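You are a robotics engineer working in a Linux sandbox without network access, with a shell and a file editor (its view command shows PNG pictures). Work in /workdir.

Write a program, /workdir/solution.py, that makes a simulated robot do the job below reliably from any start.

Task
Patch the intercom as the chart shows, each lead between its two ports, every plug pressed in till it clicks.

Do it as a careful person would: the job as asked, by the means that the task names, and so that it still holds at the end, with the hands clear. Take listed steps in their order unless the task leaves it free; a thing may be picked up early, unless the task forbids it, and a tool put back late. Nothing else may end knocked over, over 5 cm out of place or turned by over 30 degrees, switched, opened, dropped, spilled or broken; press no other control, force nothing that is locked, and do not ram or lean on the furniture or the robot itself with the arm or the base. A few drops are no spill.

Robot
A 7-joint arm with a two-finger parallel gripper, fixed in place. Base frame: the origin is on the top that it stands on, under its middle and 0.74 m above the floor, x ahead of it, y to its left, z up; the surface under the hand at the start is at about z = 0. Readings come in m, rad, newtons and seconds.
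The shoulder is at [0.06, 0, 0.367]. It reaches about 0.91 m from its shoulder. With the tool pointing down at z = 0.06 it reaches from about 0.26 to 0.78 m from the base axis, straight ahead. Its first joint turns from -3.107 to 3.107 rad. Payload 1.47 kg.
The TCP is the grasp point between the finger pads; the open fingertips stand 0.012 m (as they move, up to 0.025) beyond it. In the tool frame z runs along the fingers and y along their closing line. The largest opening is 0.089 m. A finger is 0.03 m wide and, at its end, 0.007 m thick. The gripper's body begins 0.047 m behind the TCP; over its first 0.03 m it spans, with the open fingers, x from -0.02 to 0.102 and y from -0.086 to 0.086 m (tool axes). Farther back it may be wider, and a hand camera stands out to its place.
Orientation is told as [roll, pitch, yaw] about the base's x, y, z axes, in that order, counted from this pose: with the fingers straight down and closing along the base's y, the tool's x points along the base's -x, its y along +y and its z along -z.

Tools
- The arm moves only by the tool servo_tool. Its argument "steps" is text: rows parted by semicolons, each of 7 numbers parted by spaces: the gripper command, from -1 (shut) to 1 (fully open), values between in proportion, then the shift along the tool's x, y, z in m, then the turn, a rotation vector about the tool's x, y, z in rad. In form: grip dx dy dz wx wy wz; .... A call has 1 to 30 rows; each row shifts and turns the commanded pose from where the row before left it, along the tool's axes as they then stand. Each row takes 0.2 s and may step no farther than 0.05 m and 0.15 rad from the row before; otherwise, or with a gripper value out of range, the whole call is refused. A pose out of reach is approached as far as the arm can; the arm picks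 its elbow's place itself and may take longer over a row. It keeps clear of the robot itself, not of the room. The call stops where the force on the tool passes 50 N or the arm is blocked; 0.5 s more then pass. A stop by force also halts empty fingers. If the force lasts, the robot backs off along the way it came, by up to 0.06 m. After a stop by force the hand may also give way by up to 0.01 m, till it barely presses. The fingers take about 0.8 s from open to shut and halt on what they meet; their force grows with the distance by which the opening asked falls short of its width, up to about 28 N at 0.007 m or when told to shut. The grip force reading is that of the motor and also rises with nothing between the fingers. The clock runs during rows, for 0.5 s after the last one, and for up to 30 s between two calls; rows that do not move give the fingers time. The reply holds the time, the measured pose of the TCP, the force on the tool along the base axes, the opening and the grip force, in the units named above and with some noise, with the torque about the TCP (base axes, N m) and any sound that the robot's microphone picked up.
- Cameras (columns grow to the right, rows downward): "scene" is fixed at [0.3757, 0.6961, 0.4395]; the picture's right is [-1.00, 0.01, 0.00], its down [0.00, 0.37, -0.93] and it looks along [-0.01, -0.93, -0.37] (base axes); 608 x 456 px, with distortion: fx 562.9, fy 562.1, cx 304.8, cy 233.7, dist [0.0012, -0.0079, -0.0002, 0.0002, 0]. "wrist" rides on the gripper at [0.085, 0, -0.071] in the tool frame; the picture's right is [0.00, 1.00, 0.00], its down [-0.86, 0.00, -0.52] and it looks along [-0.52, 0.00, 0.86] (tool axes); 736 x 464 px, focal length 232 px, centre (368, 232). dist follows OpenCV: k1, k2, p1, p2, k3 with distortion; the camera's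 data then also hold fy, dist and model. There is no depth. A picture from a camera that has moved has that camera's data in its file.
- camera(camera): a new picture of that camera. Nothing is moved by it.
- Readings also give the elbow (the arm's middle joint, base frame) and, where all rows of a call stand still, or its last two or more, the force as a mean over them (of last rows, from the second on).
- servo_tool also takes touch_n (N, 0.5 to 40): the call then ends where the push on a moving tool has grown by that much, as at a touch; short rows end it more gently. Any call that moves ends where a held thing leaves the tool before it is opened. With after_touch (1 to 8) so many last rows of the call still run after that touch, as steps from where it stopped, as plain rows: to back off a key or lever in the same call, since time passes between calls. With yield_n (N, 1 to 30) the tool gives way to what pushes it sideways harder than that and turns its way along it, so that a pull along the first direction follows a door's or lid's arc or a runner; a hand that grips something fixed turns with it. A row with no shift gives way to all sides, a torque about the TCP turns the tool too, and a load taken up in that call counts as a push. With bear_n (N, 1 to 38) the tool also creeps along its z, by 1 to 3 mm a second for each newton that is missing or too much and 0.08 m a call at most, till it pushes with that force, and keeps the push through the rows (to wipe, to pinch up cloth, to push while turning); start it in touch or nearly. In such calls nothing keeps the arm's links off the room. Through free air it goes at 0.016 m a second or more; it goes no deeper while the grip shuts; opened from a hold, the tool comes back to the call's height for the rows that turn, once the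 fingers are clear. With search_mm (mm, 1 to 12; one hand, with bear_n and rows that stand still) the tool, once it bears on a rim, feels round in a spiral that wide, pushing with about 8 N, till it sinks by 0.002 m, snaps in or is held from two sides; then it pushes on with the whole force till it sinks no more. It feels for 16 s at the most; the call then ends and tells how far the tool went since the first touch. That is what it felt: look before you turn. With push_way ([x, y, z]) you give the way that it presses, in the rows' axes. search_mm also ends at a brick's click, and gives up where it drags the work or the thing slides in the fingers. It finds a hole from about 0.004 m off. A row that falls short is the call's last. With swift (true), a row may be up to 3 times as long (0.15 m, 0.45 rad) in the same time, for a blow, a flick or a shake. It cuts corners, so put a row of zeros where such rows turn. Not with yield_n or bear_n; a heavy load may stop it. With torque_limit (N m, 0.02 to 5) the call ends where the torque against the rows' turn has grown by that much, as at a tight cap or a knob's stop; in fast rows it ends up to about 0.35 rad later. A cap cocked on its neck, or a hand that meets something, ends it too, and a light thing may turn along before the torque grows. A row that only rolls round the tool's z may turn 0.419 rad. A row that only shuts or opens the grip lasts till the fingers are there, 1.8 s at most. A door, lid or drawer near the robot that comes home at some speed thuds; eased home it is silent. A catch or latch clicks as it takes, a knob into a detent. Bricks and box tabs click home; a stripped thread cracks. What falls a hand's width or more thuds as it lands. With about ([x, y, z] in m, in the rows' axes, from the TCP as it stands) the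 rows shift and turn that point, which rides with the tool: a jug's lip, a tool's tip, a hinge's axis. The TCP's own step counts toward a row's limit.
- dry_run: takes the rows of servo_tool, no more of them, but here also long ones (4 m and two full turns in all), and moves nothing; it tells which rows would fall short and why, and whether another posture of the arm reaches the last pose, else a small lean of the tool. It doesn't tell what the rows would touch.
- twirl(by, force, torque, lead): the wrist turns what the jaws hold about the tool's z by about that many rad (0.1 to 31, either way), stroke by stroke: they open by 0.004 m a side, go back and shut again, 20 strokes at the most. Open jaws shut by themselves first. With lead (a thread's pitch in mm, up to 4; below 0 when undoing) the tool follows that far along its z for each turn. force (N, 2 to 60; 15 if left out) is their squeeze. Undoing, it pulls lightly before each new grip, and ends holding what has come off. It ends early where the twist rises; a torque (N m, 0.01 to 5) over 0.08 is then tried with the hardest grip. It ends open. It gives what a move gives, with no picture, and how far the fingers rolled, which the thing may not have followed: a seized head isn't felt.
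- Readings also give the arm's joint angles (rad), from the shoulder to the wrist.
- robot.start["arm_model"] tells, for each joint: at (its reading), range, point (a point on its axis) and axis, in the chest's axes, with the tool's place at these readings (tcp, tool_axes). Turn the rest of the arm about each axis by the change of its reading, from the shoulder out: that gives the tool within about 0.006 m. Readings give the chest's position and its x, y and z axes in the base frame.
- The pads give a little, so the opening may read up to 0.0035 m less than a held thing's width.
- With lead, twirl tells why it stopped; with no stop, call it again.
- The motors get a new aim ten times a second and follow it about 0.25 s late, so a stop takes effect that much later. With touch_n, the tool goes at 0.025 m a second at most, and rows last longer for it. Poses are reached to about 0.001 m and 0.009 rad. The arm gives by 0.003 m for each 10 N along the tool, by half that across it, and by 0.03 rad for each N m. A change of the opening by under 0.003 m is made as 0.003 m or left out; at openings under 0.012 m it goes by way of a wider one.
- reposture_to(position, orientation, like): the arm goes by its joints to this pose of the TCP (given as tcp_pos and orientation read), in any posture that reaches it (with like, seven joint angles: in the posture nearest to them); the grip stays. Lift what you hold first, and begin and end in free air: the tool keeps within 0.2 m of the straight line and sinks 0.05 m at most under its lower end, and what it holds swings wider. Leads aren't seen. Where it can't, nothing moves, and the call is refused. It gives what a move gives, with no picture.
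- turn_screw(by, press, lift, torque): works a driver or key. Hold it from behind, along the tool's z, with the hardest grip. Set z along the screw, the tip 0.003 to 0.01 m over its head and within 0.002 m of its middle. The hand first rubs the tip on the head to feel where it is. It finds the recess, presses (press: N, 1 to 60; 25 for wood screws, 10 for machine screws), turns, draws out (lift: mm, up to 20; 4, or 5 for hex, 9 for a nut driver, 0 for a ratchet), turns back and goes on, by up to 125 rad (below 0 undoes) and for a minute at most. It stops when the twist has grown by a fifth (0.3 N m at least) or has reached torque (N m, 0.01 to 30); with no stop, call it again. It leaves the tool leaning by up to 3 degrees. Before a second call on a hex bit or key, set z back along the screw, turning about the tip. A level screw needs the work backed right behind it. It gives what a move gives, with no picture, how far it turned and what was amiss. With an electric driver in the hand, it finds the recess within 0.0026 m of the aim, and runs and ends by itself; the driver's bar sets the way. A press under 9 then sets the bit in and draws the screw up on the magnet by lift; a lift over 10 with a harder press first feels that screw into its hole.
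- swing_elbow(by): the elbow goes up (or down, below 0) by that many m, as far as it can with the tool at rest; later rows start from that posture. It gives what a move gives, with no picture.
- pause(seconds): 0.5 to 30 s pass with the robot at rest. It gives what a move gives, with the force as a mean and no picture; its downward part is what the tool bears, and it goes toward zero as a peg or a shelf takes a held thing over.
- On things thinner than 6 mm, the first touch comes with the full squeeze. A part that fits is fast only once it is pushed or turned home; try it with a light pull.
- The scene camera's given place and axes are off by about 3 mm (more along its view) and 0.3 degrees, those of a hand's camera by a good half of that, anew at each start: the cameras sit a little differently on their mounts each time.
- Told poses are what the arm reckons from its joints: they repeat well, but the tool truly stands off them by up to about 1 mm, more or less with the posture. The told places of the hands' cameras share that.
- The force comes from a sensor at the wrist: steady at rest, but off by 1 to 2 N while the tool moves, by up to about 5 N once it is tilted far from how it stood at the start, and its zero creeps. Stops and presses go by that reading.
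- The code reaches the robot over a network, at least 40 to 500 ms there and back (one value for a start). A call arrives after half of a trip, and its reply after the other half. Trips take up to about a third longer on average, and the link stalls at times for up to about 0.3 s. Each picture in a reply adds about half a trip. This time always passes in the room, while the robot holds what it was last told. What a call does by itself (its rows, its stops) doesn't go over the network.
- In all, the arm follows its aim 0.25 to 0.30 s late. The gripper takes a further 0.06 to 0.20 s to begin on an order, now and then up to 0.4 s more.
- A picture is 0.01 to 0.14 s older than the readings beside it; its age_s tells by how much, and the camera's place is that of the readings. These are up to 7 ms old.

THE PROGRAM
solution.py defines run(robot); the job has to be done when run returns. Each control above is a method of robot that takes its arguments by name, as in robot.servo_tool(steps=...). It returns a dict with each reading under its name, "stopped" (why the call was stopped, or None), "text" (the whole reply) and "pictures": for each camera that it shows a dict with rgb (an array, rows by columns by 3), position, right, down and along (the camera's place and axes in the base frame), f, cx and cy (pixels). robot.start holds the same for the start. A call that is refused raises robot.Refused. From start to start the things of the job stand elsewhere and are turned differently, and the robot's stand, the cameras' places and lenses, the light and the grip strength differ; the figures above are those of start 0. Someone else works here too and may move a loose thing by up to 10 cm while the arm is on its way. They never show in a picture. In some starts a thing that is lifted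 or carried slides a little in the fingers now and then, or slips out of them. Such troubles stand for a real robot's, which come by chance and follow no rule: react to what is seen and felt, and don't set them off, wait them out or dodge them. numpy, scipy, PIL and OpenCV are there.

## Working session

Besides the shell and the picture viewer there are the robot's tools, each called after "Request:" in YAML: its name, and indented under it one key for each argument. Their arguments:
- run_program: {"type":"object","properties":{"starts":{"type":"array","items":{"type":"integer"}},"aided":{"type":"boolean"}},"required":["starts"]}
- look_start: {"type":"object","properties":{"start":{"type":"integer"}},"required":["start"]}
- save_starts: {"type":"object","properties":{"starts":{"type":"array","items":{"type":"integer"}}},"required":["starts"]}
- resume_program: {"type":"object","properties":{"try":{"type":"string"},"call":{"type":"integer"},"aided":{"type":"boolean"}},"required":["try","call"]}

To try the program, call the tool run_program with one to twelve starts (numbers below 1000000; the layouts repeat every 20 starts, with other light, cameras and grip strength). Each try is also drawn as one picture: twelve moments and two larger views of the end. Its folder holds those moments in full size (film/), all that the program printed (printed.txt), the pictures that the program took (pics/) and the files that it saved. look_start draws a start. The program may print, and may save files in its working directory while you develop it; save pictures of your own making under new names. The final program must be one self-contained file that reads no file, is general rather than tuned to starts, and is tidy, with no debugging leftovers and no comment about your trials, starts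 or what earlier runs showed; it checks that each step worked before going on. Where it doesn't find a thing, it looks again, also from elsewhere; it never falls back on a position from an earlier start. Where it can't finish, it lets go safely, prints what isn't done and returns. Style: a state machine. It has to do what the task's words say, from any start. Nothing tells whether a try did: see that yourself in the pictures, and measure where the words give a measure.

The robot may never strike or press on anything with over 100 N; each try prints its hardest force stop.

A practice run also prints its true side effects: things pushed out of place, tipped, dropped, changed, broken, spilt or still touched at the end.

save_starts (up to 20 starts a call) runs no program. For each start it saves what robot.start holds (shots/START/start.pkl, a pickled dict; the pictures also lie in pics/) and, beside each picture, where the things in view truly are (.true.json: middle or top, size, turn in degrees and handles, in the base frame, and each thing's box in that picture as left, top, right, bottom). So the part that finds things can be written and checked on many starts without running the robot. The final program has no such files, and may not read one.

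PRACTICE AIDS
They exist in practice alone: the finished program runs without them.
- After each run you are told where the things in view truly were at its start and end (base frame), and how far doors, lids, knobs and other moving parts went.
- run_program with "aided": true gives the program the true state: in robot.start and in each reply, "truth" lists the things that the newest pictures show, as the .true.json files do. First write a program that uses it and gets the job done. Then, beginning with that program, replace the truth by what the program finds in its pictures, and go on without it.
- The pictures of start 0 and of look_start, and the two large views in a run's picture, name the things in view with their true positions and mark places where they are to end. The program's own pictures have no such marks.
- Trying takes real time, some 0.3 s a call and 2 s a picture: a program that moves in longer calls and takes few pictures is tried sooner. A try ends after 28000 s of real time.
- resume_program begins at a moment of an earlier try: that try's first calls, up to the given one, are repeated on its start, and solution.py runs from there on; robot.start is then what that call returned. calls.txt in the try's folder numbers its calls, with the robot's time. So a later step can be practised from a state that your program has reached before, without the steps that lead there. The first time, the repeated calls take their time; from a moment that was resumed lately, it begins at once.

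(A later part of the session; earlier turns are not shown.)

```bash
cd /workdir; cat src/a_geometry.py src/b_hand.py src/c_view.py
```

```text
"""Patches the intercom as its chart shows.

The wrist camera finds the two port boxes and reads the chart. Each plug is then located from
several views, gripped at a slant, stood upright in the fingers against a wall of a box, and pressed
into its port till it clicks. Lengths are in metres, angles in radians.
"""
import collections
import enum
import functools
import itertools

import cv2
import numpy as np
from scipy import ndimage
from scipy.optimize import least_squares, linear_sum_assignment
from scipy.spatial.transform import Rotation

UP = np.array([0.0, 0.0, 1.0])
TOOL_AT_ZERO = np.diag([-1.0, 1.0, -1.0])


# ---------------------------------------------------------------------------------------- geometry

def unit(v):
    v = np.asarray(v, float)
    return v / np.maximum(np.linalg.norm(v, axis=-1, keepdims=True), 1e-12)


def turn(vector):
    return Rotation.from_rotvec(vector).as_matrix()


def turn_between(a, b):
    """Rotation vector, in the axes of a, that takes the orientation a to b."""
    return Rotation.from_matrix(a.T @ b).as_rotvec()


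def heading(angle):
    return np.array([np.cos(angle), np.sin(angle), 0.0])


def bearing(v):
    return float(np.arctan2(v[1], v[0]))


def wrap(angle):
    return (angle + np.pi) % (2 * np.pi) - np.pi


def grid(*axes):
    return np.array(list(itertools.product(*axes)), float)


def tool_axes(nose, back, slant):
    """Tool orientation whose fingers stand `slant` off a plug's nose, the camera on the side `back`."""
    z = np.cos(slant) * nose - np.sin(slant) * back
    x = np.sin(slant) * nose + np.cos(slant) * back
    return np.column_stack([x, np.cross(z, x), z])


def pointing_down(yaw, lean=0.0):
    """Fingers down and the camera toward `yaw`; a lean above zero lowers the camera."""
    return tool_axes(-UP, heading(yaw), lean)


def yaw_of(tools):
    """The turn about the vertical that is in tool orientations, whatever their lean."""
    quaternion = Rotation.from_matrix(tools @ pointing_down(0).T).as_quat()
    return wrap(2 * np.arctan2(quaternion[..., 2], quaternion[..., 3]))


def at_height(pose, height):
    return np.array([*pose[0][:2], height]), pose[1]


def stacked(poses):
    """The positions and the orientations of poses as two arrays."""
    return tuple(np.array(part) for part in zip(*poses))


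class Block:
    """A cuboid: its middle, its axes as columns and its half sizes."""

    def __init__(self, middle, axes, half):
        self.middle, self.axes, self.half = np.asarray(middle, float), axes, np.asarray(half, float)

    def point(self, local):
        return self.middle + np.asarray(local, float) @ self.axes.T

    def local(self, points):
        return (points - self.middle) @ self.axes

    def corners(self):
        return self.point(grid(*[(-h, h) for h in self.half]))

    def distance(self, points):
        beyond = np.abs(self.local(points)) - self.half
        return np.linalg.norm(np.maximum(beyond, 0), axis=-1) + np.minimum(beyond.max(-1), 0)

    def entry(self, origin, rays):
        """How far along each ray it enters the block; infinite where it misses."""
        start, way = self.local(origin), rays @ self.axes
        way = np.where(np.abs(way) < 1e-9, 1e-9, way)
        a, b = (-self.half - start) / way, (self.half - start) / way
        near, far = np.minimum(a, b).max(-1), np.maximum(a, b).min(-1)
        return np.where((near < far) & (near > 0), near, np.inf)


def best_of(score, guesses, spread, rounds=8, count=300, shrink=0.65):
    """Raises score(rows of parameters) by ever narrower random search from the best guesses."""
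    random = np.random.default_rng(0)
    guesses = np.atleast_2d(np.asarray(guesses, float))
    values, spread = score(guesses), np.asarray(spread, float)
    for _ in range(rounds):
        elite = np.argsort(-values)[:max(1, count // 25)]
        trials = guesses[random.choice(elite, count)] + spread * random.normal(size=(count, len(spread)))
        guesses = np.vstack([guesses[elite], trials])
        values = np.concatenate([values[elite], score(trials)])
        spread = spread * shrink
    return guesses[np.argmax(values)], float(values.max())


# ------------------------------------------------------------------------------------ hand and arm

FULL_OPENING = 0.089
FINGER_HALF_WIDTH = 0.015
FINGER_REACH = 0.025


def hand_parts(opening):
    """The hand as convex pieces in the tool frame: six of the fingers, then body, cap and camera."""
    inner = opening / 2
    joint_y = inner + 0.026
    joint_z = np.sqrt(0.055 ** 2 - (joint_y - 0.035) ** 2) - 0.091
    tip = joint_z + 0.061

    def prism(outline):
        return np.array([[side * x, y, z] for x, y, z in outline for side in (-1, 1)])

    finger = [
        prism([(.015, inner, tip), (.015, inner + .007, tip), (.016, inner + .009, tip - .02),
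               (.016, inner + .012, tip - .045), (.016, inner, tip - .045)]),
        prism([(.012, inner + .004, tip - .036), (.012, inner + .018, tip - .036), (.01, joint_y + .008, joint_z + .004),
               (.01, joint_y + .008, joint_z - .006), (.012, inner + .004, joint_z - .006)]),
        prism([(.01, joint_y + .008, joint_z + .004), (.008, joint_y + .02, joint_z - .012), (.008, .048, -.085),
               (.012, .012, -.08), (.012, inner + .004, joint_z)])]
    body = np.array([[sx * x, sy * y, z] for x, y, z in [(.024, .044, -.045), (.032, .046, -.09), (.036, .036, -.15)]
                     for sx in (-1, 1) for sy in (-1, 1)])
    cap = grid((-.059, -.036), (-.02, .02), (-.078, -.122))
    camera = np.array([[x, y, z] for x, z in [(.099, -.063), (.113, -.085), (.085, -.102), (.072, -.079)]
                       for y in (-.016, .016)])
    return finger + [part * [1, -1, 1] for part in finger] + [body, cap, camera]


@functools.lru_cache
def hand_cloud(opening):
    """Points all over the hand and the wrist, and how far each is to keep from things."""
    points, margins = [], []
    for index, part in enumerate(hand_parts(opening)):
        finger_end = index in (0, 3)
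        cell = 0.008 if finger_end else 0.014
        spread = np.array([a + (b - a) * t for a, b in itertools.combinations(part, 2) for t in np.linspace(0, 1, 9)])
        spread = np.vstack([part, spread[np.unique(np.round(spread / cell), axis=0, return_index=True)[1]]])
        points.append(spread)
        margins.append(np.full(len(spread), 0.002 if finger_end else 0.006))
    points.append(grid([0], [0], np.arange(-0.29, -0.15, 0.02)))
    margins.append(np.full(len(points[-1]), 0.052))
    return np.vstack(points), np.concatenate(margins)


class Chain:
    """The arm's joints: which poses it reaches with the elbow on top, and at which angles."""

    def __init__(self, start):
        model, chest = start["arm_model"], np.array(start["chest axes"], float)
        self.at, self.limits = np.array(model["at"], float), np.array(model["range"], float)
        self.points = np.array(model["point"]) @ chest + start["chest position"]
        self.tcp = np.array(model["tcp"]) @ chest + start["chest position"]
        self.axes = unit(np.array(model["axis"]) @ chest)
        self.tool = Rotation.from_matrix((np.array(model["tool_axes"]) @ chest).T).as_matrix()
        self.foot = self.points[0] * [1, 1, 0]

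    def forward(self, angles):
        """TCP, tool axes, joint points and joint axes for rows of joint angles."""
        rotation, shift = np.tile(np.eye(3), (len(angles), 1, 1)), np.zeros((len(angles), 3))
        points, axes = [], []
        for point, axis, angle in zip(self.points, self.axes, (angles - self.at).T):
            points.append(rotation @ point + shift)
            axes.append(rotation @ axis)
            rotation = rotation @ turn(angle[:, None] * axis)
            shift = points[-1] - rotation @ point
        return rotation @ self.tcp + shift, rotation @ self.tool, np.stack(points, 1), np.stack(axes, 1)

    def roll(self, positions, tools):
        """Roughly the last joint's angle at poses."""
        out = positions - 0.25 * tools[..., 2] - self.foot
        return wrap(np.arctan2(out[..., 1], out[..., 0]) - yaw_of(tools))

    def inverse(self, positions, tools):
        """Joint angles for poses, how far these stay inside their limits, and the joints' places."""
        out = positions - 0.25 * tools[:, :, 2] - self.foot
        angles = np.tile([0, 0.3, 0, 2.2, 0, 0.9, 0], (len(positions), 1))
        angles[:, 0] = np.arctan2(out[:, 1], out[:, 0])
        angles[:, 6] = self.roll(positions, tools)
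        free = [0, 1, 3, 4, 5, 6]
        for _ in range(40):
            tcp, tool, points, axes = self.forward(angles)
            twist = Rotation.from_matrix(tools @ tool.transpose(0, 2, 1)).as_rotvec()
            error = np.hstack([positions - tcp, 0.3 * twist])
            if np.abs(error).max() < 2e-4:
                break
            rates = np.concatenate([np.cross(axes, tcp[:, None] - points), 0.3 * axes], -1)[:, free]
            step = np.linalg.solve(rates @ rates.transpose(0, 2, 1) + 1e-4 * np.eye(6), rates @ error[..., None])[..., 0]
            angles[:, free] += step / np.maximum(1, np.abs(step).max(1, keepdims=True) / 0.3)
        angles[:, 6] = wrap(angles[:, 6])
        room = np.minimum(angles - self.limits[:, 0], self.limits[:, 1] - angles)
        room[:, 1] = np.minimum(room[:, 1], angles[:, 1] + 0.75)
        room[:, 3] = np.minimum(room[:, 3], angles[:, 3] - 0.55)
        room[:, 4] = 2.0 - np.abs(angles[:, 4])
        return angles, np.where(np.abs(error).max(1) < 2e-3, room.min(1), -1.0), points


class Arm:
    """The robot's controls, the pose that it was last told, and the sounds heard so far."""

    def __init__(self, robot):
        self.robot, self.chain, self.grip = robot, Chain(robot.start), 1.0
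        self.clicks = self.pops = 0
        self.note(robot.start)
        self.aim = self.position, self.axes

    def note(self, reply):
        self.reply, self.position = reply, np.array(reply["tcp_pos"], float)
        self.axes = Rotation.from_euler("xyz", reply["orientation"]).as_matrix() @ TOOL_AT_ZERO
        self.opening, self.force = reply["gripper_width"], np.array(reply["wrist_force"], float)
        self.angles = np.array(reply["joint angles"], float)
        heard = str(reply.get("heard"))
        self.clicks += "snap" in heard or "click" in heard
        self.pops += "pop" in heard

    def rows(self, poses, step, swivel):
        """Rows from the aim through the poses, each with the pose at which it ends."""
        (position, axes), rows = self.aim, []
        for goal, goal_axes in poses:
            shift, twist = goal - position, turn_between(axes, goal_axes)
            count = int(np.ceil(max(np.linalg.norm(shift) / step, np.linalg.norm(twist) / swivel, 1) - 1e-6))
            for _ in range(count):
                row = [self.grip, *(shift / count @ axes), *(twist / count)]
                position, axes = position + shift / count, axes @ turn(twist / count)
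                rows.append((" ".join(f"{value:.6f}" for value in row), (position, axes)))
        return rows

    def follow(self, poses, step=0.03, swivel=0.065, **options):
        """Goes through the poses; true if nothing stopped it."""
        rows = self.rows(poses, step, swivel)
        for first in range(0, len(rows), 30):
            part = rows[first:first + 30]
            self.note(self.robot.servo_tool(steps="; ".join(text for text, _ in part), **options))
            self.aim = part[-1][1]
            give = 0.006 + 0.002 * np.linalg.norm(self.force)
            astray = np.linalg.norm(self.position - self.aim[0]) > give or np.linalg.norm(turn_between(self.axes, self.aim[1])) > 0.08
            if self.reply["stopped"] or astray or "bear_n" in options:
                self.aim = self.position, self.axes
                return False
        return True

    def shift(self, by, **options):
        return self.follow([(self.aim[0] + by, self.aim[1])], **options)

    def rest(self):
        """Stands still, so that the force is read as a mean; that force."""
        self.follow([self.aim] * 3)
        return self.force

    def felt_something(self):
        """Whether the last move was ended by a force or by the loss of what was held."""
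        return any(word in (self.reply["stopped"] or "") for word in ("force", "left", "blocked"))

    def set_jaws(self, opening):
        """The opening for the moves to come."""
        self.grip = float(np.clip(2 * opening / FULL_OPENING - 1, -1, 1))

    def jaws(self, opening):
        self.set_jaws(opening)
        self.follow([self.aim])

    def feel_for_hole(self, force):
        """Bears straight down and feels round in a spiral."""
        self.follow([self.aim] * 3, bear_n=force, search_mm=4, push_way=(-UP @ self.aim[1]).tolist())

    def reposture(self, pose, like):
        """Goes by the joints to a pose, in the posture nearest to the given one."""
        orientation = Rotation.from_matrix(pose[1] @ TOOL_AT_ZERO).as_euler("xyz")
        try:
            self.note(self.robot.reposture_to(position=pose[0].tolist(), orientation=orientation.tolist(),
                                              like=np.clip(like, *self.chain.limits.T).tolist()))
        except self.robot.Refused:
            return False
        self.aim = self.position, self.axes
        return not self.reply["stopped"]

    def swing(self, postures, pose):
        """Goes by the joints through postures, the last of which is that of the pose."""
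        stops = np.vstack([np.linspace(a, b, 2 + int(abs(b[0] - a[0]) / 0.9))[1:] for a, b in zip([self.angles, *postures], postures)])
        poses = list(zip(*self.chain.forward(stops)[:2]))[:-1] + [pose]
        return all(self.reposture(*stop) for stop in zip(poses, stops))

    def picture(self):
        reply = self.robot.camera(camera="wrist")
        if "tcp_pos" in reply:
            self.note(reply)
        return View(reply["pictures"]["wrist"], self.position, self.axes, self.opening)


# ---------------------------------------------------------------------------------------- pictures

# Hue (degrees), the hue's leeway and the saturation from which a pixel counts as of that colour.
COLOURS = {"red": (356, 15, 0.40), "orange": (23, 12, 0.46), "yellow": (49, 14, 0.44),
           "green": (135, 45, 0.27), "blue": (222, 22, 0.40)}


def ramp(value, width):
    return np.clip(0.5 + value / width, 0, 1)


class View:
    """One picture of the wrist camera."""

    def __init__(self, picture, tcp, axes, opening):
        self.rgb = np.asarray(picture["rgb"])[..., :3].astype(np.float32)
        self.grey = self.rgb.mean(-1)
        self.f, self.centre = picture["f"], np.array([picture["cx"], picture["cy"]])
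        self.told_position = np.array(picture["position"], float)
        self.told_axes = Rotation.from_matrix(np.array([picture[k] for k in ("right", "down", "along")]).T).as_matrix()
        self.tcp, self.tool = tcp, axes
        self.remount(np.zeros(6))
        covered = np.zeros(self.grey.shape, np.uint8)
        for part in hand_parts(opening)[:7]:
            pixels, depth = self.project(tcp + part @ axes.T)
            pixels = pixels[depth > 0.008]
            cv2.fillConvexPoly(covered, cv2.convexHull(np.clip(pixels, -4000, 4000).astype(np.int32)), 1)
        self.hand = covered
        self.clear = 1 - cv2.dilate(covered, np.ones((13, 13), np.uint8)).astype(np.float32)

    def remount(self, mount):
        """Corrects the told pose by the camera's shift and turn on its mount."""
        self.position = self.told_position + self.told_axes @ mount[:3]
        self.axes = self.told_axes @ turn(mount[3:])

    def project(self, points):
        local = (points - self.position) @ self.axes
        depth = local[..., 2]
        return self.centre + self.f * local[..., :2] / np.maximum(depth, 1e-3)[..., None], depth

    def rays(self, pixels):
        plane = (np.asarray(pixels, float) - self.centre) / self.f
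        return np.concatenate([plane, np.ones_like(plane[..., :1])], -1) @ self.axes.T

    def sample(self, image, points):
        """Values of an image at an array (rows, columns, 3) of points; zero outside of it."""
        pixels = np.clip(self.project(points)[0], -10, 5000).astype(np.float32)
        return cv2.remap(image, pixels, None, cv2.INTER_LINEAR)

    def pick(self, image, points):
        """Values of an image at the pixels nearest to any number of points; zero outside of it."""
        pixels, depth = self.project(points)
        column, row = np.clip(np.round(pixels) + 1, 0, np.array(image.shape[::-1]) + 1).astype(int).T
        return np.pad(image, 1)[row, column] * (depth > 0.01)

    def flatten(self, image, corner, column_step, row_step, size):
        """The image as it lies on a plane: pixel (column, row) is at corner plus so many steps."""
        lens = np.array([[self.f, 0, self.centre[0]], [0, self.f, self.centre[1]], [0, 0, 1]])
        mapping = lens @ self.axes.T @ np.column_stack([column_step, row_step, corner - self.position])
        flat = cv2.warpPerspective(image, mapping, size, flags=cv2.INTER_LINEAR | cv2.WARP_INVERSE_MAP)
        flat[mapping[2, 0] * np.arange(size[0]) + mapping[2, 1] * np.arange(size[1])[:, None] + mapping[2, 2] < 0.01] = 0
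        return flat

    def sort_colours(self, white):
        """Works out how much each pixel is of each lead's colour."""
        balanced = cv2.GaussianBlur(self.rgb, (0, 0), 0.6) * (white.mean() / white).astype(np.float32)
        hue, saturation, value = cv2.split(cv2.cvtColor(balanced, cv2.COLOR_RGB2HSV))
        saturation = saturation * value / (value + 10)
        self.colour = {}
        for name, (middle, leeway, least) in COLOURS.items():
            off = np.abs((hue - middle + 180) % 360 - 180)
            self.colour[name] = ramp(leeway - off, 6) * ramp(saturation - least, 0.24) * ramp(value - 16, 12)
        self.coloured = np.maximum.reduce(list(self.colour.values()))
```

```bash
cd /workdir; cat src/d_site.py src/e_room.py
```

```text
# -------------------------------------------------------------------------------- the two port boxes

ROW_SPACING = 0.14
PORT_OFFSETS = np.array([0.10, 0.05, 0.0, -0.05, -0.10])


class Box(Block):
    """A port box. Its x points away from the robot, its y along the row of ports to the left."""

    def __init__(self, pose, name):
        depth, self.height = {"room": (0.09, 0.030), "exchange": (0.10, 0.055)}[name]
        super().__init__([pose[0], pose[1], self.height / 2], turn(pose[2] * UP), [depth / 2, 0.135, self.height / 2])
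        self.pose, self.name = np.array(pose, float), name
        self.ports = self.point([[0, y, self.height / 2] for y in PORT_OFFSETS])

    def lid(self, view, image, cell, reach):
        """The top as seen from above, far side up, `reach` (along x, y) either way from its middle."""
        size = tuple(2 * int(round(r / cell)) + 1 for r in reach[::-1])
        corner = self.point([reach[0], reach[1], self.height / 2])
        return view.flatten(image, corner, -cell * self.axes[:, 1], -cell * self.axes[:, 0], size)


def placed(poses, points):
    """Points given in a frame on the table, for each row (x, y, yaw) of poses of that frame."""
    c, s = np.cos(poses[:, 2:3]), np.sin(poses[:, 2:3])
    x, y, z = np.asarray(points, float).T
    return np.stack([poses[:, :1] + c * x - s * y, poses[:, 1:2] + s * x + c * y, z + 0 * c], -1)


def find_boxes(views):
    """Rough poses of the pale box and the dark one behind it, told by the row of holes, or None."""
    cell, size, corner = 0.003, (380, 560), np.array([-0.3, -0.84, 0.03])
    plane = (corner, cell * heading(0), cell * heading(np.pi / 2), size)
    levels = [np.log(view.grey + 8) for view in views]
    seen = np.array([view.flatten(view.clear, *plane) > 0.99 for view in views])
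    flat = np.array([view.flatten(level, *plane) for view, level in zip(views, levels)])
    dips = np.array([cv2.morphologyEx(image, cv2.MORPH_BLACKHAT, np.ones((7, 7))) for image in flat])
    share = (seen / np.maximum(seen.sum(0), 1)).astype(np.float32)
    dip = cv2.GaussianBlur((np.minimum(dips, 0.9) * share).sum(0), (0, 0), 1.0)
    level = cv2.blur((flat * share).sum(0), (11, 11))

    yaws, scores = np.radians(np.arange(-120, 121, 2)), []
    for yaw in yaws:
        def moved(image, deep, offsets):
            shifts = [-(deep * heading(yaw) + along * heading(yaw + np.pi / 2))[:2] / cell for along in offsets]
            return np.array([cv2.warpAffine(image, np.column_stack([np.eye(2), shift]), size) for shift in shifts])

        row = moved(dip, 0, PORT_OFFSETS)
        labels = moved(dip, -0.02, PORT_OFFSETS).mean(0)
        blank = moved(dip, 0, PORT_OFFSETS[1:] + 0.025).mean(0) + moved(dip, 0.02, PORT_OFFSETS[1:]).mean(0)
        darker = level - moved(level, ROW_SPACING, PORT_OFFSETS[1:4]).mean(0)
        scores.append(row.mean(0) + row.min(0) + np.minimum(labels, 0.2) - blank + 0.2 * np.clip(darker, -1, 0.7))
    scores, peaks = np.array(scores), []
    for _ in range(8):
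        peaks.append(np.unravel_index(np.argmax(scores), scores.shape))
        scores[tuple(slice(max(i - 4, 0), i + 5) for i in peaks[-1])] = -np.inf

    around = np.array([[0, 0], [.002, .003], [-.002, -.003], [.002, -.003], [-.002, .003],
                       [.009, 0], [-.008, 0], [0, .011], [0, -.011], [.008, .008], [.008, -.008]])
    spots = np.array([[dx, y + dy, 0.03] for y in PORT_OFFSETS for dx, dy in around])

    def holes(poses):
        points, total, count = placed(poses, spots), 0, 0
        for view, level in zip(views, levels):
            value = view.sample(level, points).reshape(len(poses), 5, -1)
            seen = view.sample(view.clear, points).reshape(len(poses), 5, -1).min(-1) > 0.99
            contrast = (value[..., 5:].mean(-1) + value[..., 5:].min(-1)) / 2 - value[..., :5].mean(-1)
            total, count = total + seen * np.clip(contrast, 0, 1.2), count + seen
        contrast = total / np.maximum(count, 1)
        return (contrast.mean(-1) + contrast.min(-1)) / 2

    fits = [best_of(holes, [corner[0] + col * cell, corner[1] + row * cell, yaws[k]], [.002, .002, .015], 5)
            for k, row, col in peaks]
    pose, contrast = max(fits, key=lambda fit: fit[1])
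    if contrast < 0.3:
        return None
    return [Box(pose, "room"), Box(pose + ROW_SPACING * heading(pose[2]), "exchange")]


def sight_holes(view, box):
    """Pixels at which the view shows the box's holes, by port."""
    cell, reach, search = 0.0004, (0.016, 0.12), 15
    x, y = np.meshgrid(np.arange(-25, 26) * cell, np.arange(-20, 21) * cell)
    hole = ramp(0.0063 - np.abs(x), cell) * ramp(0.0044 - np.abs(y), cell)
    rim = ramp(0.0071 - np.abs(x), cell) * ramp(0.0052 - np.abs(y), cell) - hole
    drawn = 1 - hole - 0.45 * rim if box.name == "room" else rim - 0.1 * hole
    drawn = cv2.GaussianBlur(drawn.astype(np.float32), (0, 0), 2.0)
    lid, clear = (box.lid(view, image, cell, reach) for image in (view.grey, view.clear))
    likeness = cv2.copyMakeBorder(cv2.matchTemplate(lid, drawn, cv2.TM_CCOEFF_NORMED), 20, 20, 25, 25, cv2.BORDER_CONSTANT)
    found = {}
    for port, offset in enumerate(PORT_OFFSETS):
        top, left = round(reach[0] / cell) - search, round((reach[1] - offset) / cell) - search
        window = likeness[top:top + 2 * search + 1, left:left + 2 * search + 1]
        row, col = np.unravel_index(np.argmax(window), window.shape)
        inside = 0 < row < 2 * search and 0 < col < 2 * search
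        if inside and window[row, col] > 0.6 and clear[top + row, left + col] > 0.99:
            down, right = (np.array([row, col]) - search) + [
                (b - a) / (2 * (2 * m - a - b) + 1e-9) for a, m, b in (window[row - 1:row + 2, col], window[row, col - 1:col + 2])]
            found[port] = view.project(box.point([-down * cell, offset - right * cell, box.height / 2]))[0]
    return found


def survey_boxes(views, boxes):
    """Fits both boxes and the camera's seat on its mount to the holes; None if they do not tally."""
    names, mount = [box.name for box in boxes], np.zeros(6)
    for _ in range(2):
        sights = [(view, b, port, pixel) for view in views for b, box in enumerate(boxes)
                  for port, pixel in sight_holes(view, box).items()]
        if len({(b, port) for _, b, port, _ in sights}) < 10:
            return None
        start = np.concatenate([mount] + [box.pose for box in boxes])

        def misses(values):
            fitted = [Box(pose, name) for pose, name in zip(values[6:].reshape(2, 3), names)]
            for view in views:
                view.remount(values[:6])
            pixels = [(view.project(fitted[b].ports[port])[0] - pixel) / 0.3 for view, b, port, pixel in sights]
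            return np.concatenate(pixels + [values[:3] / 0.002, values[3:6] / 0.004])

        fit = least_squares(misses, start, loss="soft_l1", x_scale=0.001)
        mount, boxes = fit.x[:6], [Box(pose, name) for pose, name in zip(fit.x[6:].reshape(2, 3), names)]
        if np.median(np.abs(misses(fit.x))) > 2.5:
            return None
    return boxes, mount


# --------------------------------------------------------------------------------------- the chart

CHART_LEAN = np.radians(30)
CHART_ROWS = 0.201 - 0.0445 * np.arange(5)
CHART_PLUGS = (0.124, -0.058)
CHART_LABELS = {"exchange": 0.164, "room": -0.094}


def on_chart(left, up):
    """A point of the chart's face, in a frame at the middle of its lower edge."""
    return [up * np.sin(CHART_LEAN), left, up * np.cos(CHART_LEAN)]


CHART_MARKS = np.array([on_chart(left, up) for up in CHART_ROWS for left in CHART_PLUGS])


def chart_match(views, poses):
    """How well the plugs drawn on a chart at each pose fall on colour, and their borders beside it."""
    inner = [on_chart(left, up) for left in (-.006, .006) for up in (-.004, .004)]
    outer = [on_chart(left, up) for left, up in ((0, .013), (0, -.013), (.014, .007), (-.014, -.007))]
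    points = placed(poses, (CHART_MARKS[:, None] + (inner + outer)).reshape(-1, 3))
    face = placed(poses * [0, 0, 1], [[-np.cos(CHART_LEAN), 0, np.sin(CHART_LEAN)]])
    total, count = 0, 0
    for view in views:
        colour = view.sample(view.coloured, points).reshape(len(poses), -1, 2, 4).mean(-1)
        facing = np.clip((unit(view.position - points[:, ::8]) * face).sum(-1) / 0.6, 0, 1) ** 2
        seen = facing * view.sample(view.clear, points[:, ::8])
        total, count = total + (seen * (colour[..., 0] - colour[..., 1])).sum(1), count + seen.sum(1)
    return total / np.maximum(count, 7)


def find_chart(views, exchange):
    """Pose (x, y, yaw) of the chart behind the exchange, or None."""
    tries = grid(np.arange(0.03, 0.26, 0.008), np.arange(-0.3, 0.3, 0.016), np.radians(np.arange(-32, 33, 4)))
    poses = np.column_stack([exchange.point(tries * [1, 1, 0])[:, :2], exchange.pose[2] + tries[:, 2]])
    middles = placed(poses, CHART_MARKS)
    rough = sum(view.sample(cv2.blur(view.coloured, (7, 7)), middles).sum(1) for view in views)
    pose, match = best_of(lambda rows: chart_match(views, rows), poses[np.argsort(-rough)[:200]], [.005, .005, .03])
    return pose if match > 0.45 else None


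def glyph(view, middle, right, up, size):
    """The character printed round `middle`, cut out and brought to one height; None if not plain."""
    cell, pixels = size / 32, 52
    plane = (middle + (up - right) * cell * pixels / 2, right * cell, -up * cell, (pixels, pixels))
    if view.flatten(view.clear * (1 - view.coloured), *plane)[8:-8, 10:-10].min() < 0.5:
        return None
    patch = view.flatten(view.grey, *plane)
    ink = np.abs(patch - np.median(patch))
    full = np.percentile(ink[8:-8, 10:-10], 96)
    labels, count = ndimage.label(ink > 0.5 * full)
    if full < 12 or not count:
        return None
    mark = labels == 1 + np.argmax(np.bincount(labels[8:-8, 10:-10].ravel(), minlength=count + 1)[1:])
    rows, cols = np.nonzero(mark)
    height = np.ptp(rows) + 1
    if not 26 <= height <= 39 or np.ptp(cols) > 40:
        return None
    scale = 24 / height
    move = [[scale, 0, 16 - scale * (cols.min() + cols.max()) / 2], [0, scale, 16 - scale * (rows.min() + rows.max()) / 2]]
    shape = cv2.GaussianBlur(cv2.warpAffine(mark.astype(np.float32), np.array(move), (33, 33)), (0, 0), 1.0)
    return unit((shape - shape.mean()).ravel())


def read_chart(views, pose, boxes):
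    """For each colour the port in either box whose label the chart gives; None if in doubt."""
    marks = placed(pose[None], CHART_MARKS)
    strength = np.array([sum(view.sample(view.colour[name], marks) for view in views).reshape(5, -1).sum(1)
                         for name in COLOURS])
    _, row_of = linear_sum_assignment(-strength)
    if (strength.argmax(0)[row_of] != np.arange(5)).any():
        return None
    axes = turn(pose[2] * UP)

    def mean_glyph(*place):
        shapes = [shape for shape in (glyph(view, *place) for view in views) if shape is not None]
        return unit(np.mean(shapes, 0)) if shapes else np.zeros(33 * 33)

    wiring = {name: [] for name in COLOURS}
    for box in boxes:
        labels = [mean_glyph(port - 0.022 * box.axes[:, 0], -box.axes[:, 1], box.axes[:, 0], 0.017) for port in box.ports]
        places = placed(pose[None], [on_chart(CHART_LABELS[box.name], up + 0.007) for up in CHART_ROWS])[0]
        written = [mean_glyph(place, -axes[:, 1], axes @ on_chart(0, 1), 0.026) for place in places]
        likeness = np.array(written) @ np.array(labels).T
        rows, ports = linear_sum_assignment(-likeness)
        if likeness[rows, ports].min() < 0.7 or (likeness.argmax(1) != ports).any():
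            return None
        for name, row in zip(COLOURS, row_of):
            wiring[name].append(int(ports[row]))
    return wiring


# ------------------------------------------------------------------------- what the hand must avoid

STAND = [Block([-0.105, 0.043, 0.085], np.eye(3), [0.245, 0.174, 0.015]),
         Block([0.03, 0, 0.035], np.eye(3), [0.11, 0.08, 0.035])]
WALL_BEHIND = 0.33
LOOKING_OPENING = 0.03
TETHER = 0.27


class Site:
    """The table and what stands on it, as far as it is known."""

    def __init__(self, chain):
        self.chain, self.boxes, self.chart = chain, [], None
        self.seated = {}

    def chart_blocks(self):
        if self.chart is None:
            return []
        foot, axes = self.chart * [1, 1, 0], turn(self.chart[2] * UP)
        return [Block(foot + axes @ on_chart(0, 0.152), axes @ turn([0, CHART_LEAN, 0]), [0.002, 0.21, 0.153]),
                Block(foot + axes @ [0.097, 0, 0], axes, [0.097, 0.21, 0.003])]

    def opaque(self):
        return self.boxes + STAND + self.chart_blocks()[:1]

    def first_hit(self, origin, rays):
        """How far along each ray it meets the table or something opaque."""
        table = origin[2] / np.maximum(-rays[:, 2], 1e-3)
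        return np.minimum.reduce([table] + [block.entry(origin, rays) for block in self.opaque()])

    def hidden(self, origin, points, slack):
        """Whether something opaque stands before each point, by more than the slack."""
        distance, rays = np.linalg.norm(points - origin, axis=1), unit(points - origin)
        return np.any([block.entry(origin, rays) < distance - slack for block in self.opaque()], 0)

    def seated_blocks(self, colour=None):
        return [Block(self.boxes[b].ports[port], self.boxes[b].axes, [0.007, 0.008, 0.038])
                for (b, port), lead in self.seated.items() if colour in (None, lead)]

    def tall_things(self):
        """Blocks that the arm's links could touch, each with a margin."""
        if self.chart is None:
            return [(Block([0, 0, 0], np.eye(3), [2, 2, 0.27]), 0)]
        exchange = self.boxes[1]
        wall = Block(exchange.point([WALL_BEHIND + 0.2, 0, 0]), exchange.axes, [0.2, 1.5, 1.5])
        return [(self.chart_blocks()[0], 0.007), (wall, 0.005)]

    def obstacles(self, airborne):
        """Blocks with margins; `airborne` adds the space that loose cables may take."""
        found = self.tall_things() + [(block, 0.003) for block in STAND + self.chart_blocks()[1:]]
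        found.append((Block(self.chain.foot + 0.27 * UP, np.eye(3), [0, 0, 0.15]), 0.066))
        for box in self.boxes:
            found += [(box, 0), (Block(box.middle * [1, 1, 0], box.axes, [0.012, 0.156, 0.007]), 0)]
        found += [(block, 0) for block in self.seated_blocks()]
        if airborne:
            found.append((Block([0, 0, 0], np.eye(3), [2, 2, 0.04]), 0))
            if self.boxes:
                top = 0.115 if self.seated else 0.065
                found.append((Block(self.between_boxes(), self.boxes[0].axes, [0.13, 0.16, top]), 0))
        return found

    def between_boxes(self):
        return (self.boxes[0].middle + self.boxes[1].middle) / 2 * [1, 1, 0]

    def clearance(self, positions, tools, cloud, airborne=False):
        """For each pose of the tool, how much room is left beyond the margins."""
        local, margins = cloud
        points = positions[:, None] + local @ tools.transpose(0, 2, 1)
        room = (points[..., 2] - np.maximum(margins - 0.002, 0)).min(1) + 0.0003
        for block, margin in self.obstacles(airborne):
            near = block.distance(points[:, ::8]).min(1) < margin + 0.09
            if near.any():
                room[near] = np.minimum(room[near], (block.distance(points[near]) - margins).min(1) - margin)
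        return room

    def links_clear(self, joints, spare):
        """Whether the forearm and the wrist keep off what is tall, for rows of the joints' places."""
        links = np.stack([joints[:, 5], joints[:, 6], (joints[:, 3] + 2 * joints[:, 5]) / 3], 1)
        return np.all([block.distance(links).min(1) > margin + spare for block, margin in self.tall_things()], 0)

    def reachable(self, positions, tools, spare=0.04):
        """Whether the arm reaches each pose with its links clear, and its joint angles there."""
        angles, room, joints = self.chain.inverse(positions, tools)
        return (room > spare) & self.links_clear(joints, 0.06), angles

    def levels(self, pose, cloud):
        """The heights, from the pose's own up, at which the hand over it is clear of all cables."""
        heights = pose[0][2] + np.arange(0, 0.3, 0.01)
        positions = np.array([[*pose[0][:2], height] for height in heights])
        return heights[self.clearance(positions, np.tile(pose[1], (len(heights), 1, 1)), cloud, airborne=True) > -0.001]

    def swing_is_clear(self, postures, cloud, airborne=True):
        """Whether nothing is in the way of the joints going evenly from each posture to the next."""
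        angles = np.vstack([np.linspace(a, b, 2 + int(np.abs((b - a) * [3, 3, 2, 2, 1, 1, 1]).max() / 0.15))
                            for a, b in zip(postures, postures[1:])])
        positions, tools, joints, _ = self.chain.forward(angles)
        allowed = min(self.clearance(positions[:1], tools[:1], cloud)[0], 0) - 0.006
        return self.links_clear(joints[1:], 0.045).all() and self.clearance(positions, tools, cloud, airborne).min() > allowed

    def swing(self, start, goal):
        """Postures that take the empty hand from a posture to a pose or to over it, and where they end; or None."""
        cloud = hand_cloud(LOOKING_OPENING)
        high = self.chain.inverse((self.chain.foot + [0.33, 0, 0.34])[None], pointing_down(0)[None])[0][0]
        above = [at_height(goal, height) for height in self.levels(goal, cloud)[:17:4]]
        good, ends = self.reachable(*stacked(above), 0.02) if above else ([], [])
        ways = [(index + 2.5 * len(stops), index, stops) for index in np.flatnonzero(good) for stops in ((), (0.5,), (0, 1))]
        for _, index, stops in sorted(ways):
            postures = [np.where([1, 0, 0, 0, 0, 0, 1], start + t * (ends[index] - start), high) for t in stops] + [ends[index]]
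            if self.swing_is_clear([start, *postures], cloud):
                return postures, above[index]
        return None

    def crossing(self, start, goal, sweep, bulge):
        """Poses along an arc round the robot, with the hand turning by `sweep`."""
        (a, a_axes), (b, b_axes), foot = start, goal, self.chain.foot
        yaws = yaw_of(a_axes), yaw_of(b_axes)
        leans = [turn_between(pointing_down(yaw), axes) for yaw, axes in zip(yaws, (a_axes, b_axes))]
        polar = np.array([[np.linalg.norm((p - foot)[:2]), bearing(p - foot), p[2]] for p in (a, b)])
        count = 2 + int(max((np.linalg.norm(b - a) + 2 * abs(bulge)) / 0.03, abs(sweep) / 0.125,
                            np.linalg.norm(leans[1] - leans[0]) / 0.125))
        poses = []
        for t in np.linspace(0, 1, count)[1:]:
            radius, angle, z = polar[0] + t * (polar[1] - polar[0])
            poses.append((foot + (radius + bulge * np.sin(np.pi * t)) * heading(angle) + z * UP,
                          pointing_down(yaws[0] + t * sweep) @ turn(leans[0] + t * (leans[1] - leans[0]))))
        return poses

    def carriage(self, start, goal, cloud, last_joint, anchor, extra_height):
        """Poses that take what is held up from start and across to over the goal without a touch, or None."""
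        short, lifted = wrap(yaw_of(goal[1]) - yaw_of(start[1])), at_height(start, start[0][2] + 0.03)
        upright = start[0], pointing_down(yaw_of(start[1]))
        ways = grid((0, 0.03, 0.06, 0.1, 0.15, 0.22), (short, short - np.copysign(2 * np.pi, short)), (0, 0.06, -0.08), (0, 1))
        lowest = [self.levels(pose, cloud)[:1] for pose in (upright, start, goal)]
        slack = None if anchor is None else max(np.linalg.norm(start[0] - anchor) + 0.015, TETHER + 0.04)
        for more, sweep, bulge, leaning in ways[np.argsort(np.abs(ways) @ [1, 0.01, 0.5, 0.07])]:
            if not len(lowest[int(leaning)]) or not len(lowest[2]):
                continue
            heights = np.array([max(lowest[int(leaning)][0], lifted[0][2]), lowest[2][0]]) + extra_height
            heights = np.maximum(heights, heights.min() + more)
            top = at_height(start if leaning else upright, heights[0])
            rise, across = self.crossing(lifted, top, 0, 0), self.crossing(top, at_height(goal, heights[1]), sweep, bulge)
            positions, tools = stacked(rise + across)
            if slack is not None and np.linalg.norm(positions - anchor, axis=1).max() > slack:
                continue
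            if min(self.clearance(*stacked(rise), cloud).min(), self.clearance(*stacked(across), cloud, airborne=True).min()) < -0.003:
                continue
            good, angles = self.reachable(positions, tools, -0.09)
            if good.all() and np.abs(np.diff(angles[:, 6], prepend=last_joint)).max() < 2.5:
                return [lifted] + rise + across
        return None

    def viewpoints(self, target, distance, half_size, now, earlier=(), toward=None, yaw=None):
        """Poses of the tool from which the camera sees the target past the fingers, the best first."""
        yaw, free = (yaw_of(now[1]), True) if yaw is None else (yaw, False)
        options = grid(np.radians(np.arange(0, 360, 30)), np.radians([36, 24, 8]),
                       yaw + np.radians([0, -30, 30, -60, 60, -90, 90, -135, 135, 180]), [1, 1.15, 1.35, 1.6, 2])
        azimuth, off, yaws, factor = options.T
        sight = np.column_stack([np.sin(off) * np.cos(yaw + azimuth), np.sin(off) * np.sin(yaw + azimuth), np.cos(off)])
        ahead = np.arctan2(-sight[:, 0] * np.cos(yaws) - sight[:, 1] * np.sin(yaws), sight[:, 2])
        leeway = np.maximum(0.4 - half_size / (distance * factor), 0)
        lean = np.clip(0, -ahead - 0.19 - leeway, -ahead - 0.19 + leeway)
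        tools = turn(yaws[:, None] * UP) @ turn(lean[:, None] * [0, 1, 0]) @ pointing_down(0)
        cameras = target + sight * distance * factor[:, None]
        positions = cameras - tools @ [0.085, 0, -0.071]
        cost = 1.5 * (factor - 1) + 0.3 * np.abs(yaws - yaw) + 0.3 * np.abs(lean) - 0.6 * off
        cost += 0.5 * np.linalg.norm(positions - now[0], axis=1)
        cost += 0.1 * free * np.abs(self.chain.roll(positions, tools) - self.chain.roll(*now))
        for position in earlier:
            cost += 2.0 * np.maximum(0, 1 - np.arccos(np.clip(sight @ unit(position - target), -1, 1))) ** 2
        if toward is not None:
            cost += 3.0 * np.linalg.norm(sight - toward, axis=1)
        for block in self.opaque():
            cost += 2.0 * np.isfinite(block.entry(target + 0.006 * sight, sight))
        cloud, order = hand_cloud(LOOKING_OPENING), np.argsort(cost)
        for chunk in np.array_split(order, len(order) // 60):
            chunk = chunk[self.clearance(positions[chunk], tools[chunk], cloud, airborne=True) > 0]
            if len(chunk):
                for index in chunk[self.reachable(positions[chunk], tools[chunk], 0.12)[0]]:
                    yield positions[index], tools[index]
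```

```bash
cd /workdir; cat src/f_plugs.py
```

```text
# ------------------------------------------------------------------------------------ plugs and cables

NOSE_LENGTH = 0.014
BODY_MIDDLE = -0.0125
BODY_HALF = np.array([0.008, 0.007, 0.0125])
CABLE_RADIUS = 0.0022
PIVOT_BEHIND, PIVOT_ABOVE = 0.019, 0.003


class Plug:
    """A plug's pose: the origin is where its nose leaves the body, z along the nose, x across the wide side."""

    def __init__(self, origin, axes):
        self.origin, self.axes, self.nose = origin, axes, axes[:, 2]
        self.middle, self.tip = origin + BODY_MIDDLE * self.nose, origin + NOSE_LENGTH * self.nose
        self.block = Block(origin - 0.0105 * self.nose, axes, [0.008, 0.007, 0.0245])

    def carried(self, position, axes):
        """The plug that is at this pose in a tool frame."""
        return Plug(position + axes @ self.origin, axes @ self.axes)


class Grip:
    """How a plug sits in the fingers: the point (x, z) of the tool about which it turns, its slant off the fingers,
    and whether the fingers span its wide side."""

    def __init__(self, pivot, slant, wide):
        self.pivot, self.slant, self.wide = np.asarray(pivot, float), slant, wide

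    def plug(self):
        """The plug in the tool frame."""
        back, side, nose = turn([0, self.slant, 0]).T
        origin = np.array([self.pivot[0], 0, self.pivot[1]]) + PIVOT_BEHIND * nose - PIVOT_ABOVE * back
        return Plug(origin, np.column_stack([side, -back, nose] if self.wide else [back, side, nose]))

    def at(self, slant):
        return Grip(self.pivot, slant, self.wide)

    def lip(self):
        """The edge of the nose's tip on the camera's side, in the tool frame."""
        return self.plug().tip + (0.004 if self.wide else 0.0058) * turn([0, self.slant, 0])[:, 0]

    def slid(self, along):
        """The grip with the plug so much farther out along its nose."""
        return Grip(self.pivot + along * self.plug().nose[::2], self.slant, self.wide)


def cloud_with(held):
    """The hand's points and margins together with those of a plug in it."""
    points, margins = hand_cloud(0.016)
    return np.vstack([points, held.block.corners()]), np.append(margins, np.zeros(8))


def nose_axes(yaw, rise, roll):
    """Axes of plugs whose noses head toward `yaw`; with no rise and no roll they lie on a wide face."""
    lying = np.array([[0, 0, 1.0], [1, 0, 0], [0, 1, 0]])
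    return Rotation.from_euler("ZYX", np.column_stack([yaw, -rise, roll])).as_matrix() @ lying


def lying_axes(yaw):
    return nose_axes([yaw], np.zeros(1), [0])[0]


class Patch:
    """The pixels of a view round a spot: their rays, how far they are of one colour, and what they count for."""

    def __init__(self, view, colour, spot, cell, visible):
        sight = unit(spot - view.position)
        across = unit(np.cross(sight, view.axes[:, 0]))
        disc = grid(*[np.arange(-0.034, 0.0341, cell)] * 2)
        points = spot + disc[np.linalg.norm(disc, axis=1) < 0.034] @ np.array([across, np.cross(sight, across)])
        value, coloured = (view.sample(image, points[None])[0] for image in (view.colour[colour], view.coloured))
        weight = visible(view, points) * (1 - (coloured - value))
        kept = weight > 0.05
        self.camera, self.rays = view.position, unit(points[kept] - view.position).astype(np.float32)
        self.value, self.weight = value[kept], weight[kept].astype(np.float32)
        self.area, self.blur = (100 * cell) ** 2, float(max(cell, 2.0 * view.project(spot)[1] / view.f))

    def cover(self, middles, axes):
        """For each pose of a plug, how far its coloured parts and its bare nose cover each pixel."""
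        offset = self.camera - (middles - BODY_MIDDLE * axes[:, :, 2])
        ways = axes.transpose(2, 0, 1)
        way, moment = ((rows.astype(np.float32) @ self.rays.T) for rows in (ways, np.cross(ways, offset)))
        (x, y, z), slope = np.abs(way), 1 / np.sqrt(1.0001 - way ** 2)

        def part(width, height, back, front, rounding):
            middle, half = (back + front) / 2, (front - back) / 2 - rounding
            width, height = width - rounding, height - rounding
            gaps = (np.abs(moment[0] + middle * way[1]) - height * z - half * y,
                    np.abs(moment[1] - middle * way[0]) - width * z - half * x,
                    np.abs(moment[2]) - width * y - height * x)
            return ramp(rounding - np.maximum.reduce([gap * scale for gap, scale in zip(gaps, slope)]), self.blur)

        body = part(0.008, 0.007, -0.025, 0, 0.002)
        tail = np.maximum(part(0.0036, 0.0036, -0.035, -0.02, 0.0036), part(0.002, 0.002, -0.041, -0.02, 0.002))
        nose = part(0.0058, 0.004, 0, 0.014, 0.0005)
        nose = nose * np.where((offset * ways[2]).sum(1)[:, None] > 0, np.float32(1), 1 - body)
        return np.maximum(body, tail) * (1 - nose), nose

    def gain(self, middles, axes):
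        """How much better a plug at each pose explains the pixels than none does, in square centimetres."""
        coloured, nose = self.cover(middles, axes)
        return (coloured @ (self.weight * (2 * self.value - 1)) - 0.5 * nose @ (self.weight * self.value)) * self.area

    def misses(self, plug):
        return (self.cover(plug.middle[None], plug.axes[None])[0][0] - self.value) * np.sqrt(self.weight)

    def support(self, plug):
        """The area of the plug that is in sight, and the gain from it."""
        pose = plug.middle[None], plug.axes[None]
        return self.cover(*pose)[0][0] @ self.weight * self.area, self.gain(*pose)[0]


def refined(misses, start, steps):
    """Least squares from `start` over the values that have a step; the cost and the values."""
    moves = np.diag(steps)[np.flatnonzero(steps)]
    fit = least_squares(lambda change: misses(start + (change - 10) @ moves).astype(float), np.full(len(moves), 10.0),
                        diff_step=0.01, max_nfev=15)
    return fit.cost, start + (fit.x - 10) @ moves


def plug_spots(views, colour, site):
    """Points at which the views show something of this colour as thick as a plug, the likeliest first."""
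    depths = [cv2.distanceTransform(np.uint8(view.colour[colour] * view.clear > 0.5), cv2.DIST_L2, 5) for view in views]
    lifts, trials, lows = np.arange(0.007, 0.09, 0.003), [], []
    for view, depth in zip(views, depths):
        pixels = np.argwhere((depth > 1.9) & (depth >= cv2.dilate(depth, np.ones((7, 7)))))[:, ::-1]
        rays = unit(view.rays(pixels))
        reach = site.first_hit(view.position, rays)
        thick = depth[pixels[:, 1], pixels[:, 0]] / view.f * reach * (rays @ view.axes[:, 2])
        kept = (rays[:, 2] < -0.2) & (thick > 0.004)
        kept &= np.all([block.entry(view.position, rays) > reach for block in site.chart_blocks()[:1]], 0)
        along = reach[kept, None] + lifts / rays[kept, 2:]
        trials.append((view.position + along[..., None] * rays[kept, None]).reshape(-1, 3))
        lows.append(np.tile(lifts, kept.sum()))
    points, score = np.vstack(trials), -3.0 * np.concatenate(lows)
    if not len(points):
        return []
    for view, depth in zip(views, depths):
        own, any_colour, clear, thick = (view.pick(image, points) for image in (view.colour[colour], view.coloured, view.clear, depth))
        thick = thick * view.project(points)[1] / view.f
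        known = clear * (1 - (any_colour - own)) * (1 - site.hidden(view.position, points, 0.008))
        score += known * (np.clip(thick / 0.003 - 1.1, -1.1, 1.2) - 2 * ramp(thick - 0.013, 0.004))
    for block in site.seated_blocks(colour):
        score[block.distance(points) < 0.006] = -1
    spots = []
    while len(spots) < 5 and score.max() > 0.15:
        spots.append(points[np.argmax(score)])
        score[np.linalg.norm(points - spots[-1], axis=1) < 0.014] = -1
    return spots


def fit_plug(views, colour, spot, site, taken):
    """The plug round a spot whose outline suits the views best, or None; `taken` are blocks of other plugs."""
    outline = np.vstack([grid(*[(-h, h) for h in BODY_HALF]), grid((-.0058, .0058), (-.004, .004), [0.0265])])
    hollows = np.vstack([box.ports for box in site.boxes]) - 0.007 * UP

    def visible(view, points):
        rays = unit(points - view.position)
        free = np.all([np.isinf(block.entry(view.position, rays)) for block in taken], 0)
        return view.pick(view.clear, points) * free * ~site.hidden(view.position, points, 0.012)

    def sunk(middles, axes):
        points = middles[:, None] + outline @ axes.transpose(0, 2, 1)
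        height = np.minimum.reduce([points[..., 2]] + [box.distance(points) for box in site.boxes])
        tips = middles + (NOSE_LENGTH - BODY_MIDDLE) * axes[:, :, 2]
        in_port = np.linalg.norm(tips[:, None] - hollows, axis=-1).min(1) < 0.007
        height[in_port & (axes[:, 2, 2] < -0.9), 8:] = 0
        return np.maximum(-height - 0.0005, 0)

    def score(rows):
        middles, axes = rows[:, :3], nose_axes(*rows[:, 3:].T)
        return sum(patch.gain(middles, axes) for patch in rough) - 150 * sunk(middles, axes).sum(1)

    def plug_at(row):
        axes = nose_axes(*row[3:, None])[0]
        return Plug(row[:3] - BODY_MIDDLE * axes[:, 2], axes)

    def misses(row):
        plug = plug_at(row)
        return np.concatenate([patch.misses(plug) for patch in fine] + [3000 * sunk(plug.middle[None], plug.axes[None])[0]])

    rough = [Patch(view, colour, spot, 0.002, visible) for view in views]
    turns = grid(np.radians(np.arange(0, 360, 20)), np.radians([-85, -65, -45, -20, 0, 25, 55]), np.radians([0, 45]))
    guess, gain = best_of(score, np.hstack([np.tile(spot, (len(turns), 1)), turns]), [.003, .003, .002, .2, .2, .3], 7, 150)
    if gain < 4:
        return None
    fine = [Patch(view, colour, guess[:3], 0.0009, visible) for view in views]
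    fits = [refined(misses, guess + [0, 0, 0, 0, 0, roll], [.001, .001, .001, .05, .05, .1]) for roll in (0, np.pi / 2)]
    if abs(guess[4]) < 0.3 and guess[2] < 0.013:
        cost, row = refined(misses, np.array([*guess[:2], BODY_HALF[1], guess[3], 0, 0]), [.001, .001, 0, .05, 0, 0])
        fits.append((cost - 6 * len(views), row))
    plug = plug_at(min(fits, key=lambda fit: fit[0])[1])
    areas, gains = np.array([patch.support(plug) for patch in fine]).T
    plug.info = areas, gains
    return plug if (areas > 2.5).sum() >= 2 and gains.sum() > 0.62 * areas.sum() else None


def find_plugs(views, colour, site, near):
    """The loose plugs of this colour that the views show round a point."""
    plugs, taken = [], site.seated_blocks(colour)
    for spot in plug_spots(views, colour, site):
        if len(taken) < 2 and np.linalg.norm(spot - near) < 0.08 and all(block.distance(spot) > 0.003 for block in taken):
            plug = fit_plug(views, colour, spot, site, taken)
            if plug:
                plugs.append(plug)
                taken.append(plug.block)
    return plugs


def fit_held(view, colour, grips):
    """The one of the grips at which a view shows the held plug's colour end at its nose; None if it shows no such edge."""
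    contrast = []
    for grip in grips:
        face = grid([BODY_HALF[int(grip.wide)]], (-0.003, 0, 0.003), np.arange(-0.0055, 0.006, 0.001))
        points = view.tcp + (grip.plug().origin + face @ turn([0, grip.slant, 0]).T) @ view.tool.T
        contrast.append(-2 * np.mean(view.sample(view.colour[colour], points[None])[0] * np.sign(face[:, 2])))
    return grips[np.argmax(contrast)] if max(contrast) > 0.4 else None


def shift_seen(views, colour, plug, site, ways):
    """How far along the given ways the views show the plug from where it should be; None if it is not there."""
    def visible(view, points):
        return view.pick(view.clear, points) * ~site.hidden(view.position, points, 0.012)

    def moved(amounts):
        return Plug(plug.origin + amounts @ ways, plug.axes)

    patches = [Patch(view, colour, plug.middle, 0.0009, visible) for view in views]
    _, amounts = refined(lambda row: np.concatenate([patch.misses(moved(row)) for patch in patches] + [row / 0.003]),
                         np.zeros(len(ways)), [0.001] * len(ways))
    area, gain = np.sum([patch.support(moved(amounts)) for patch in patches], 0)
    return amounts if gain >= 0.4 * area else None


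def clutter(views, site, plugs, around, reach, top):
    """By colour, the points round a place at which the views show leads besides the given plugs.

    What a pixel shows is put as low as the views allow, so that their rays do not meet in empty air."""
    steps = np.arange(-reach, reach, 0.003)
    points = around * [1, 1, 0] + grid(steps, steps, np.arange(0.002, top, 0.003))
    for view in views:
        empty = view.pick(view.clear * (cv2.dilate(view.coloured, np.ones((3, 3))) < 0.45), points) > 0
        empty[empty] = ~site.hidden(view.position, points[empty], 0.002)
        points = points[~empty]
    points = points[np.all([block.distance(points) > 0 for block in site.opaque()], 0) &
                    np.all([block.distance(points) > 0.008 for block in site.chart_blocks()[:1]], 0)]
    shown = np.array([[view.pick(cv2.dilate(view.colour[name], np.ones((3, 3))), points) > 0.45 for name in COLOURS] for view in views])
    shown &= np.array([(view.pick(view.clear, points) > 0) & ~site.hidden(view.position, points, 0.002) for view in views])[:, None]
    lift = np.minimum.reduce([points[:, 2]] + [box.distance(points) for box in site.boxes])
    fresh, label = [np.ones(view.grey.shape, np.uint8) for view in views], np.full(len(points), -1)
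    for view, image in zip(views, fresh):
        for plug in plugs:
            cv2.fillConvexPoly(image, cv2.convexHull(view.project(plug.block.corners())[0].astype(np.int32)), 0)
    for low, high in ((0, 0.006), (0.006, 0.015), (0.015, 0.03), (0.03, top)):
        votes = sum(seen * view.pick(image, points) for seen, view, image in zip(shown, views, fresh))
        found = (lift > low) & (lift <= high) & (votes.max(0) >= 2)
        label[found] = votes.argmax(0)[found]
        for view, image in zip(views, fresh):
            for pixel in np.round(view.project(points[found])[0]).astype(int).tolist():
                cv2.circle(image, pixel, 3, 0, -1)
    return {name: points[label == index] for index, name in enumerate(COLOURS)}


def busy(views, site, points, width):
    """How much of any lead shows round each point in the latest view that sees it; one half where none does."""
    found = np.full(len(points), 0.5)
    for view in views:
        distance = cv2.distanceTransform(np.uint8(view.coloured < 0.5), cv2.DIST_L2, 3)
        seen = (view.pick(view.clear, points) > 0) & ~site.hidden(view.position, points, 0.004)
        apart = view.pick(distance, points) * view.project(points)[1] / view.f
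        found[seen] = np.clip(1 - apart / width, 0, 1)[seen]
    return found
```

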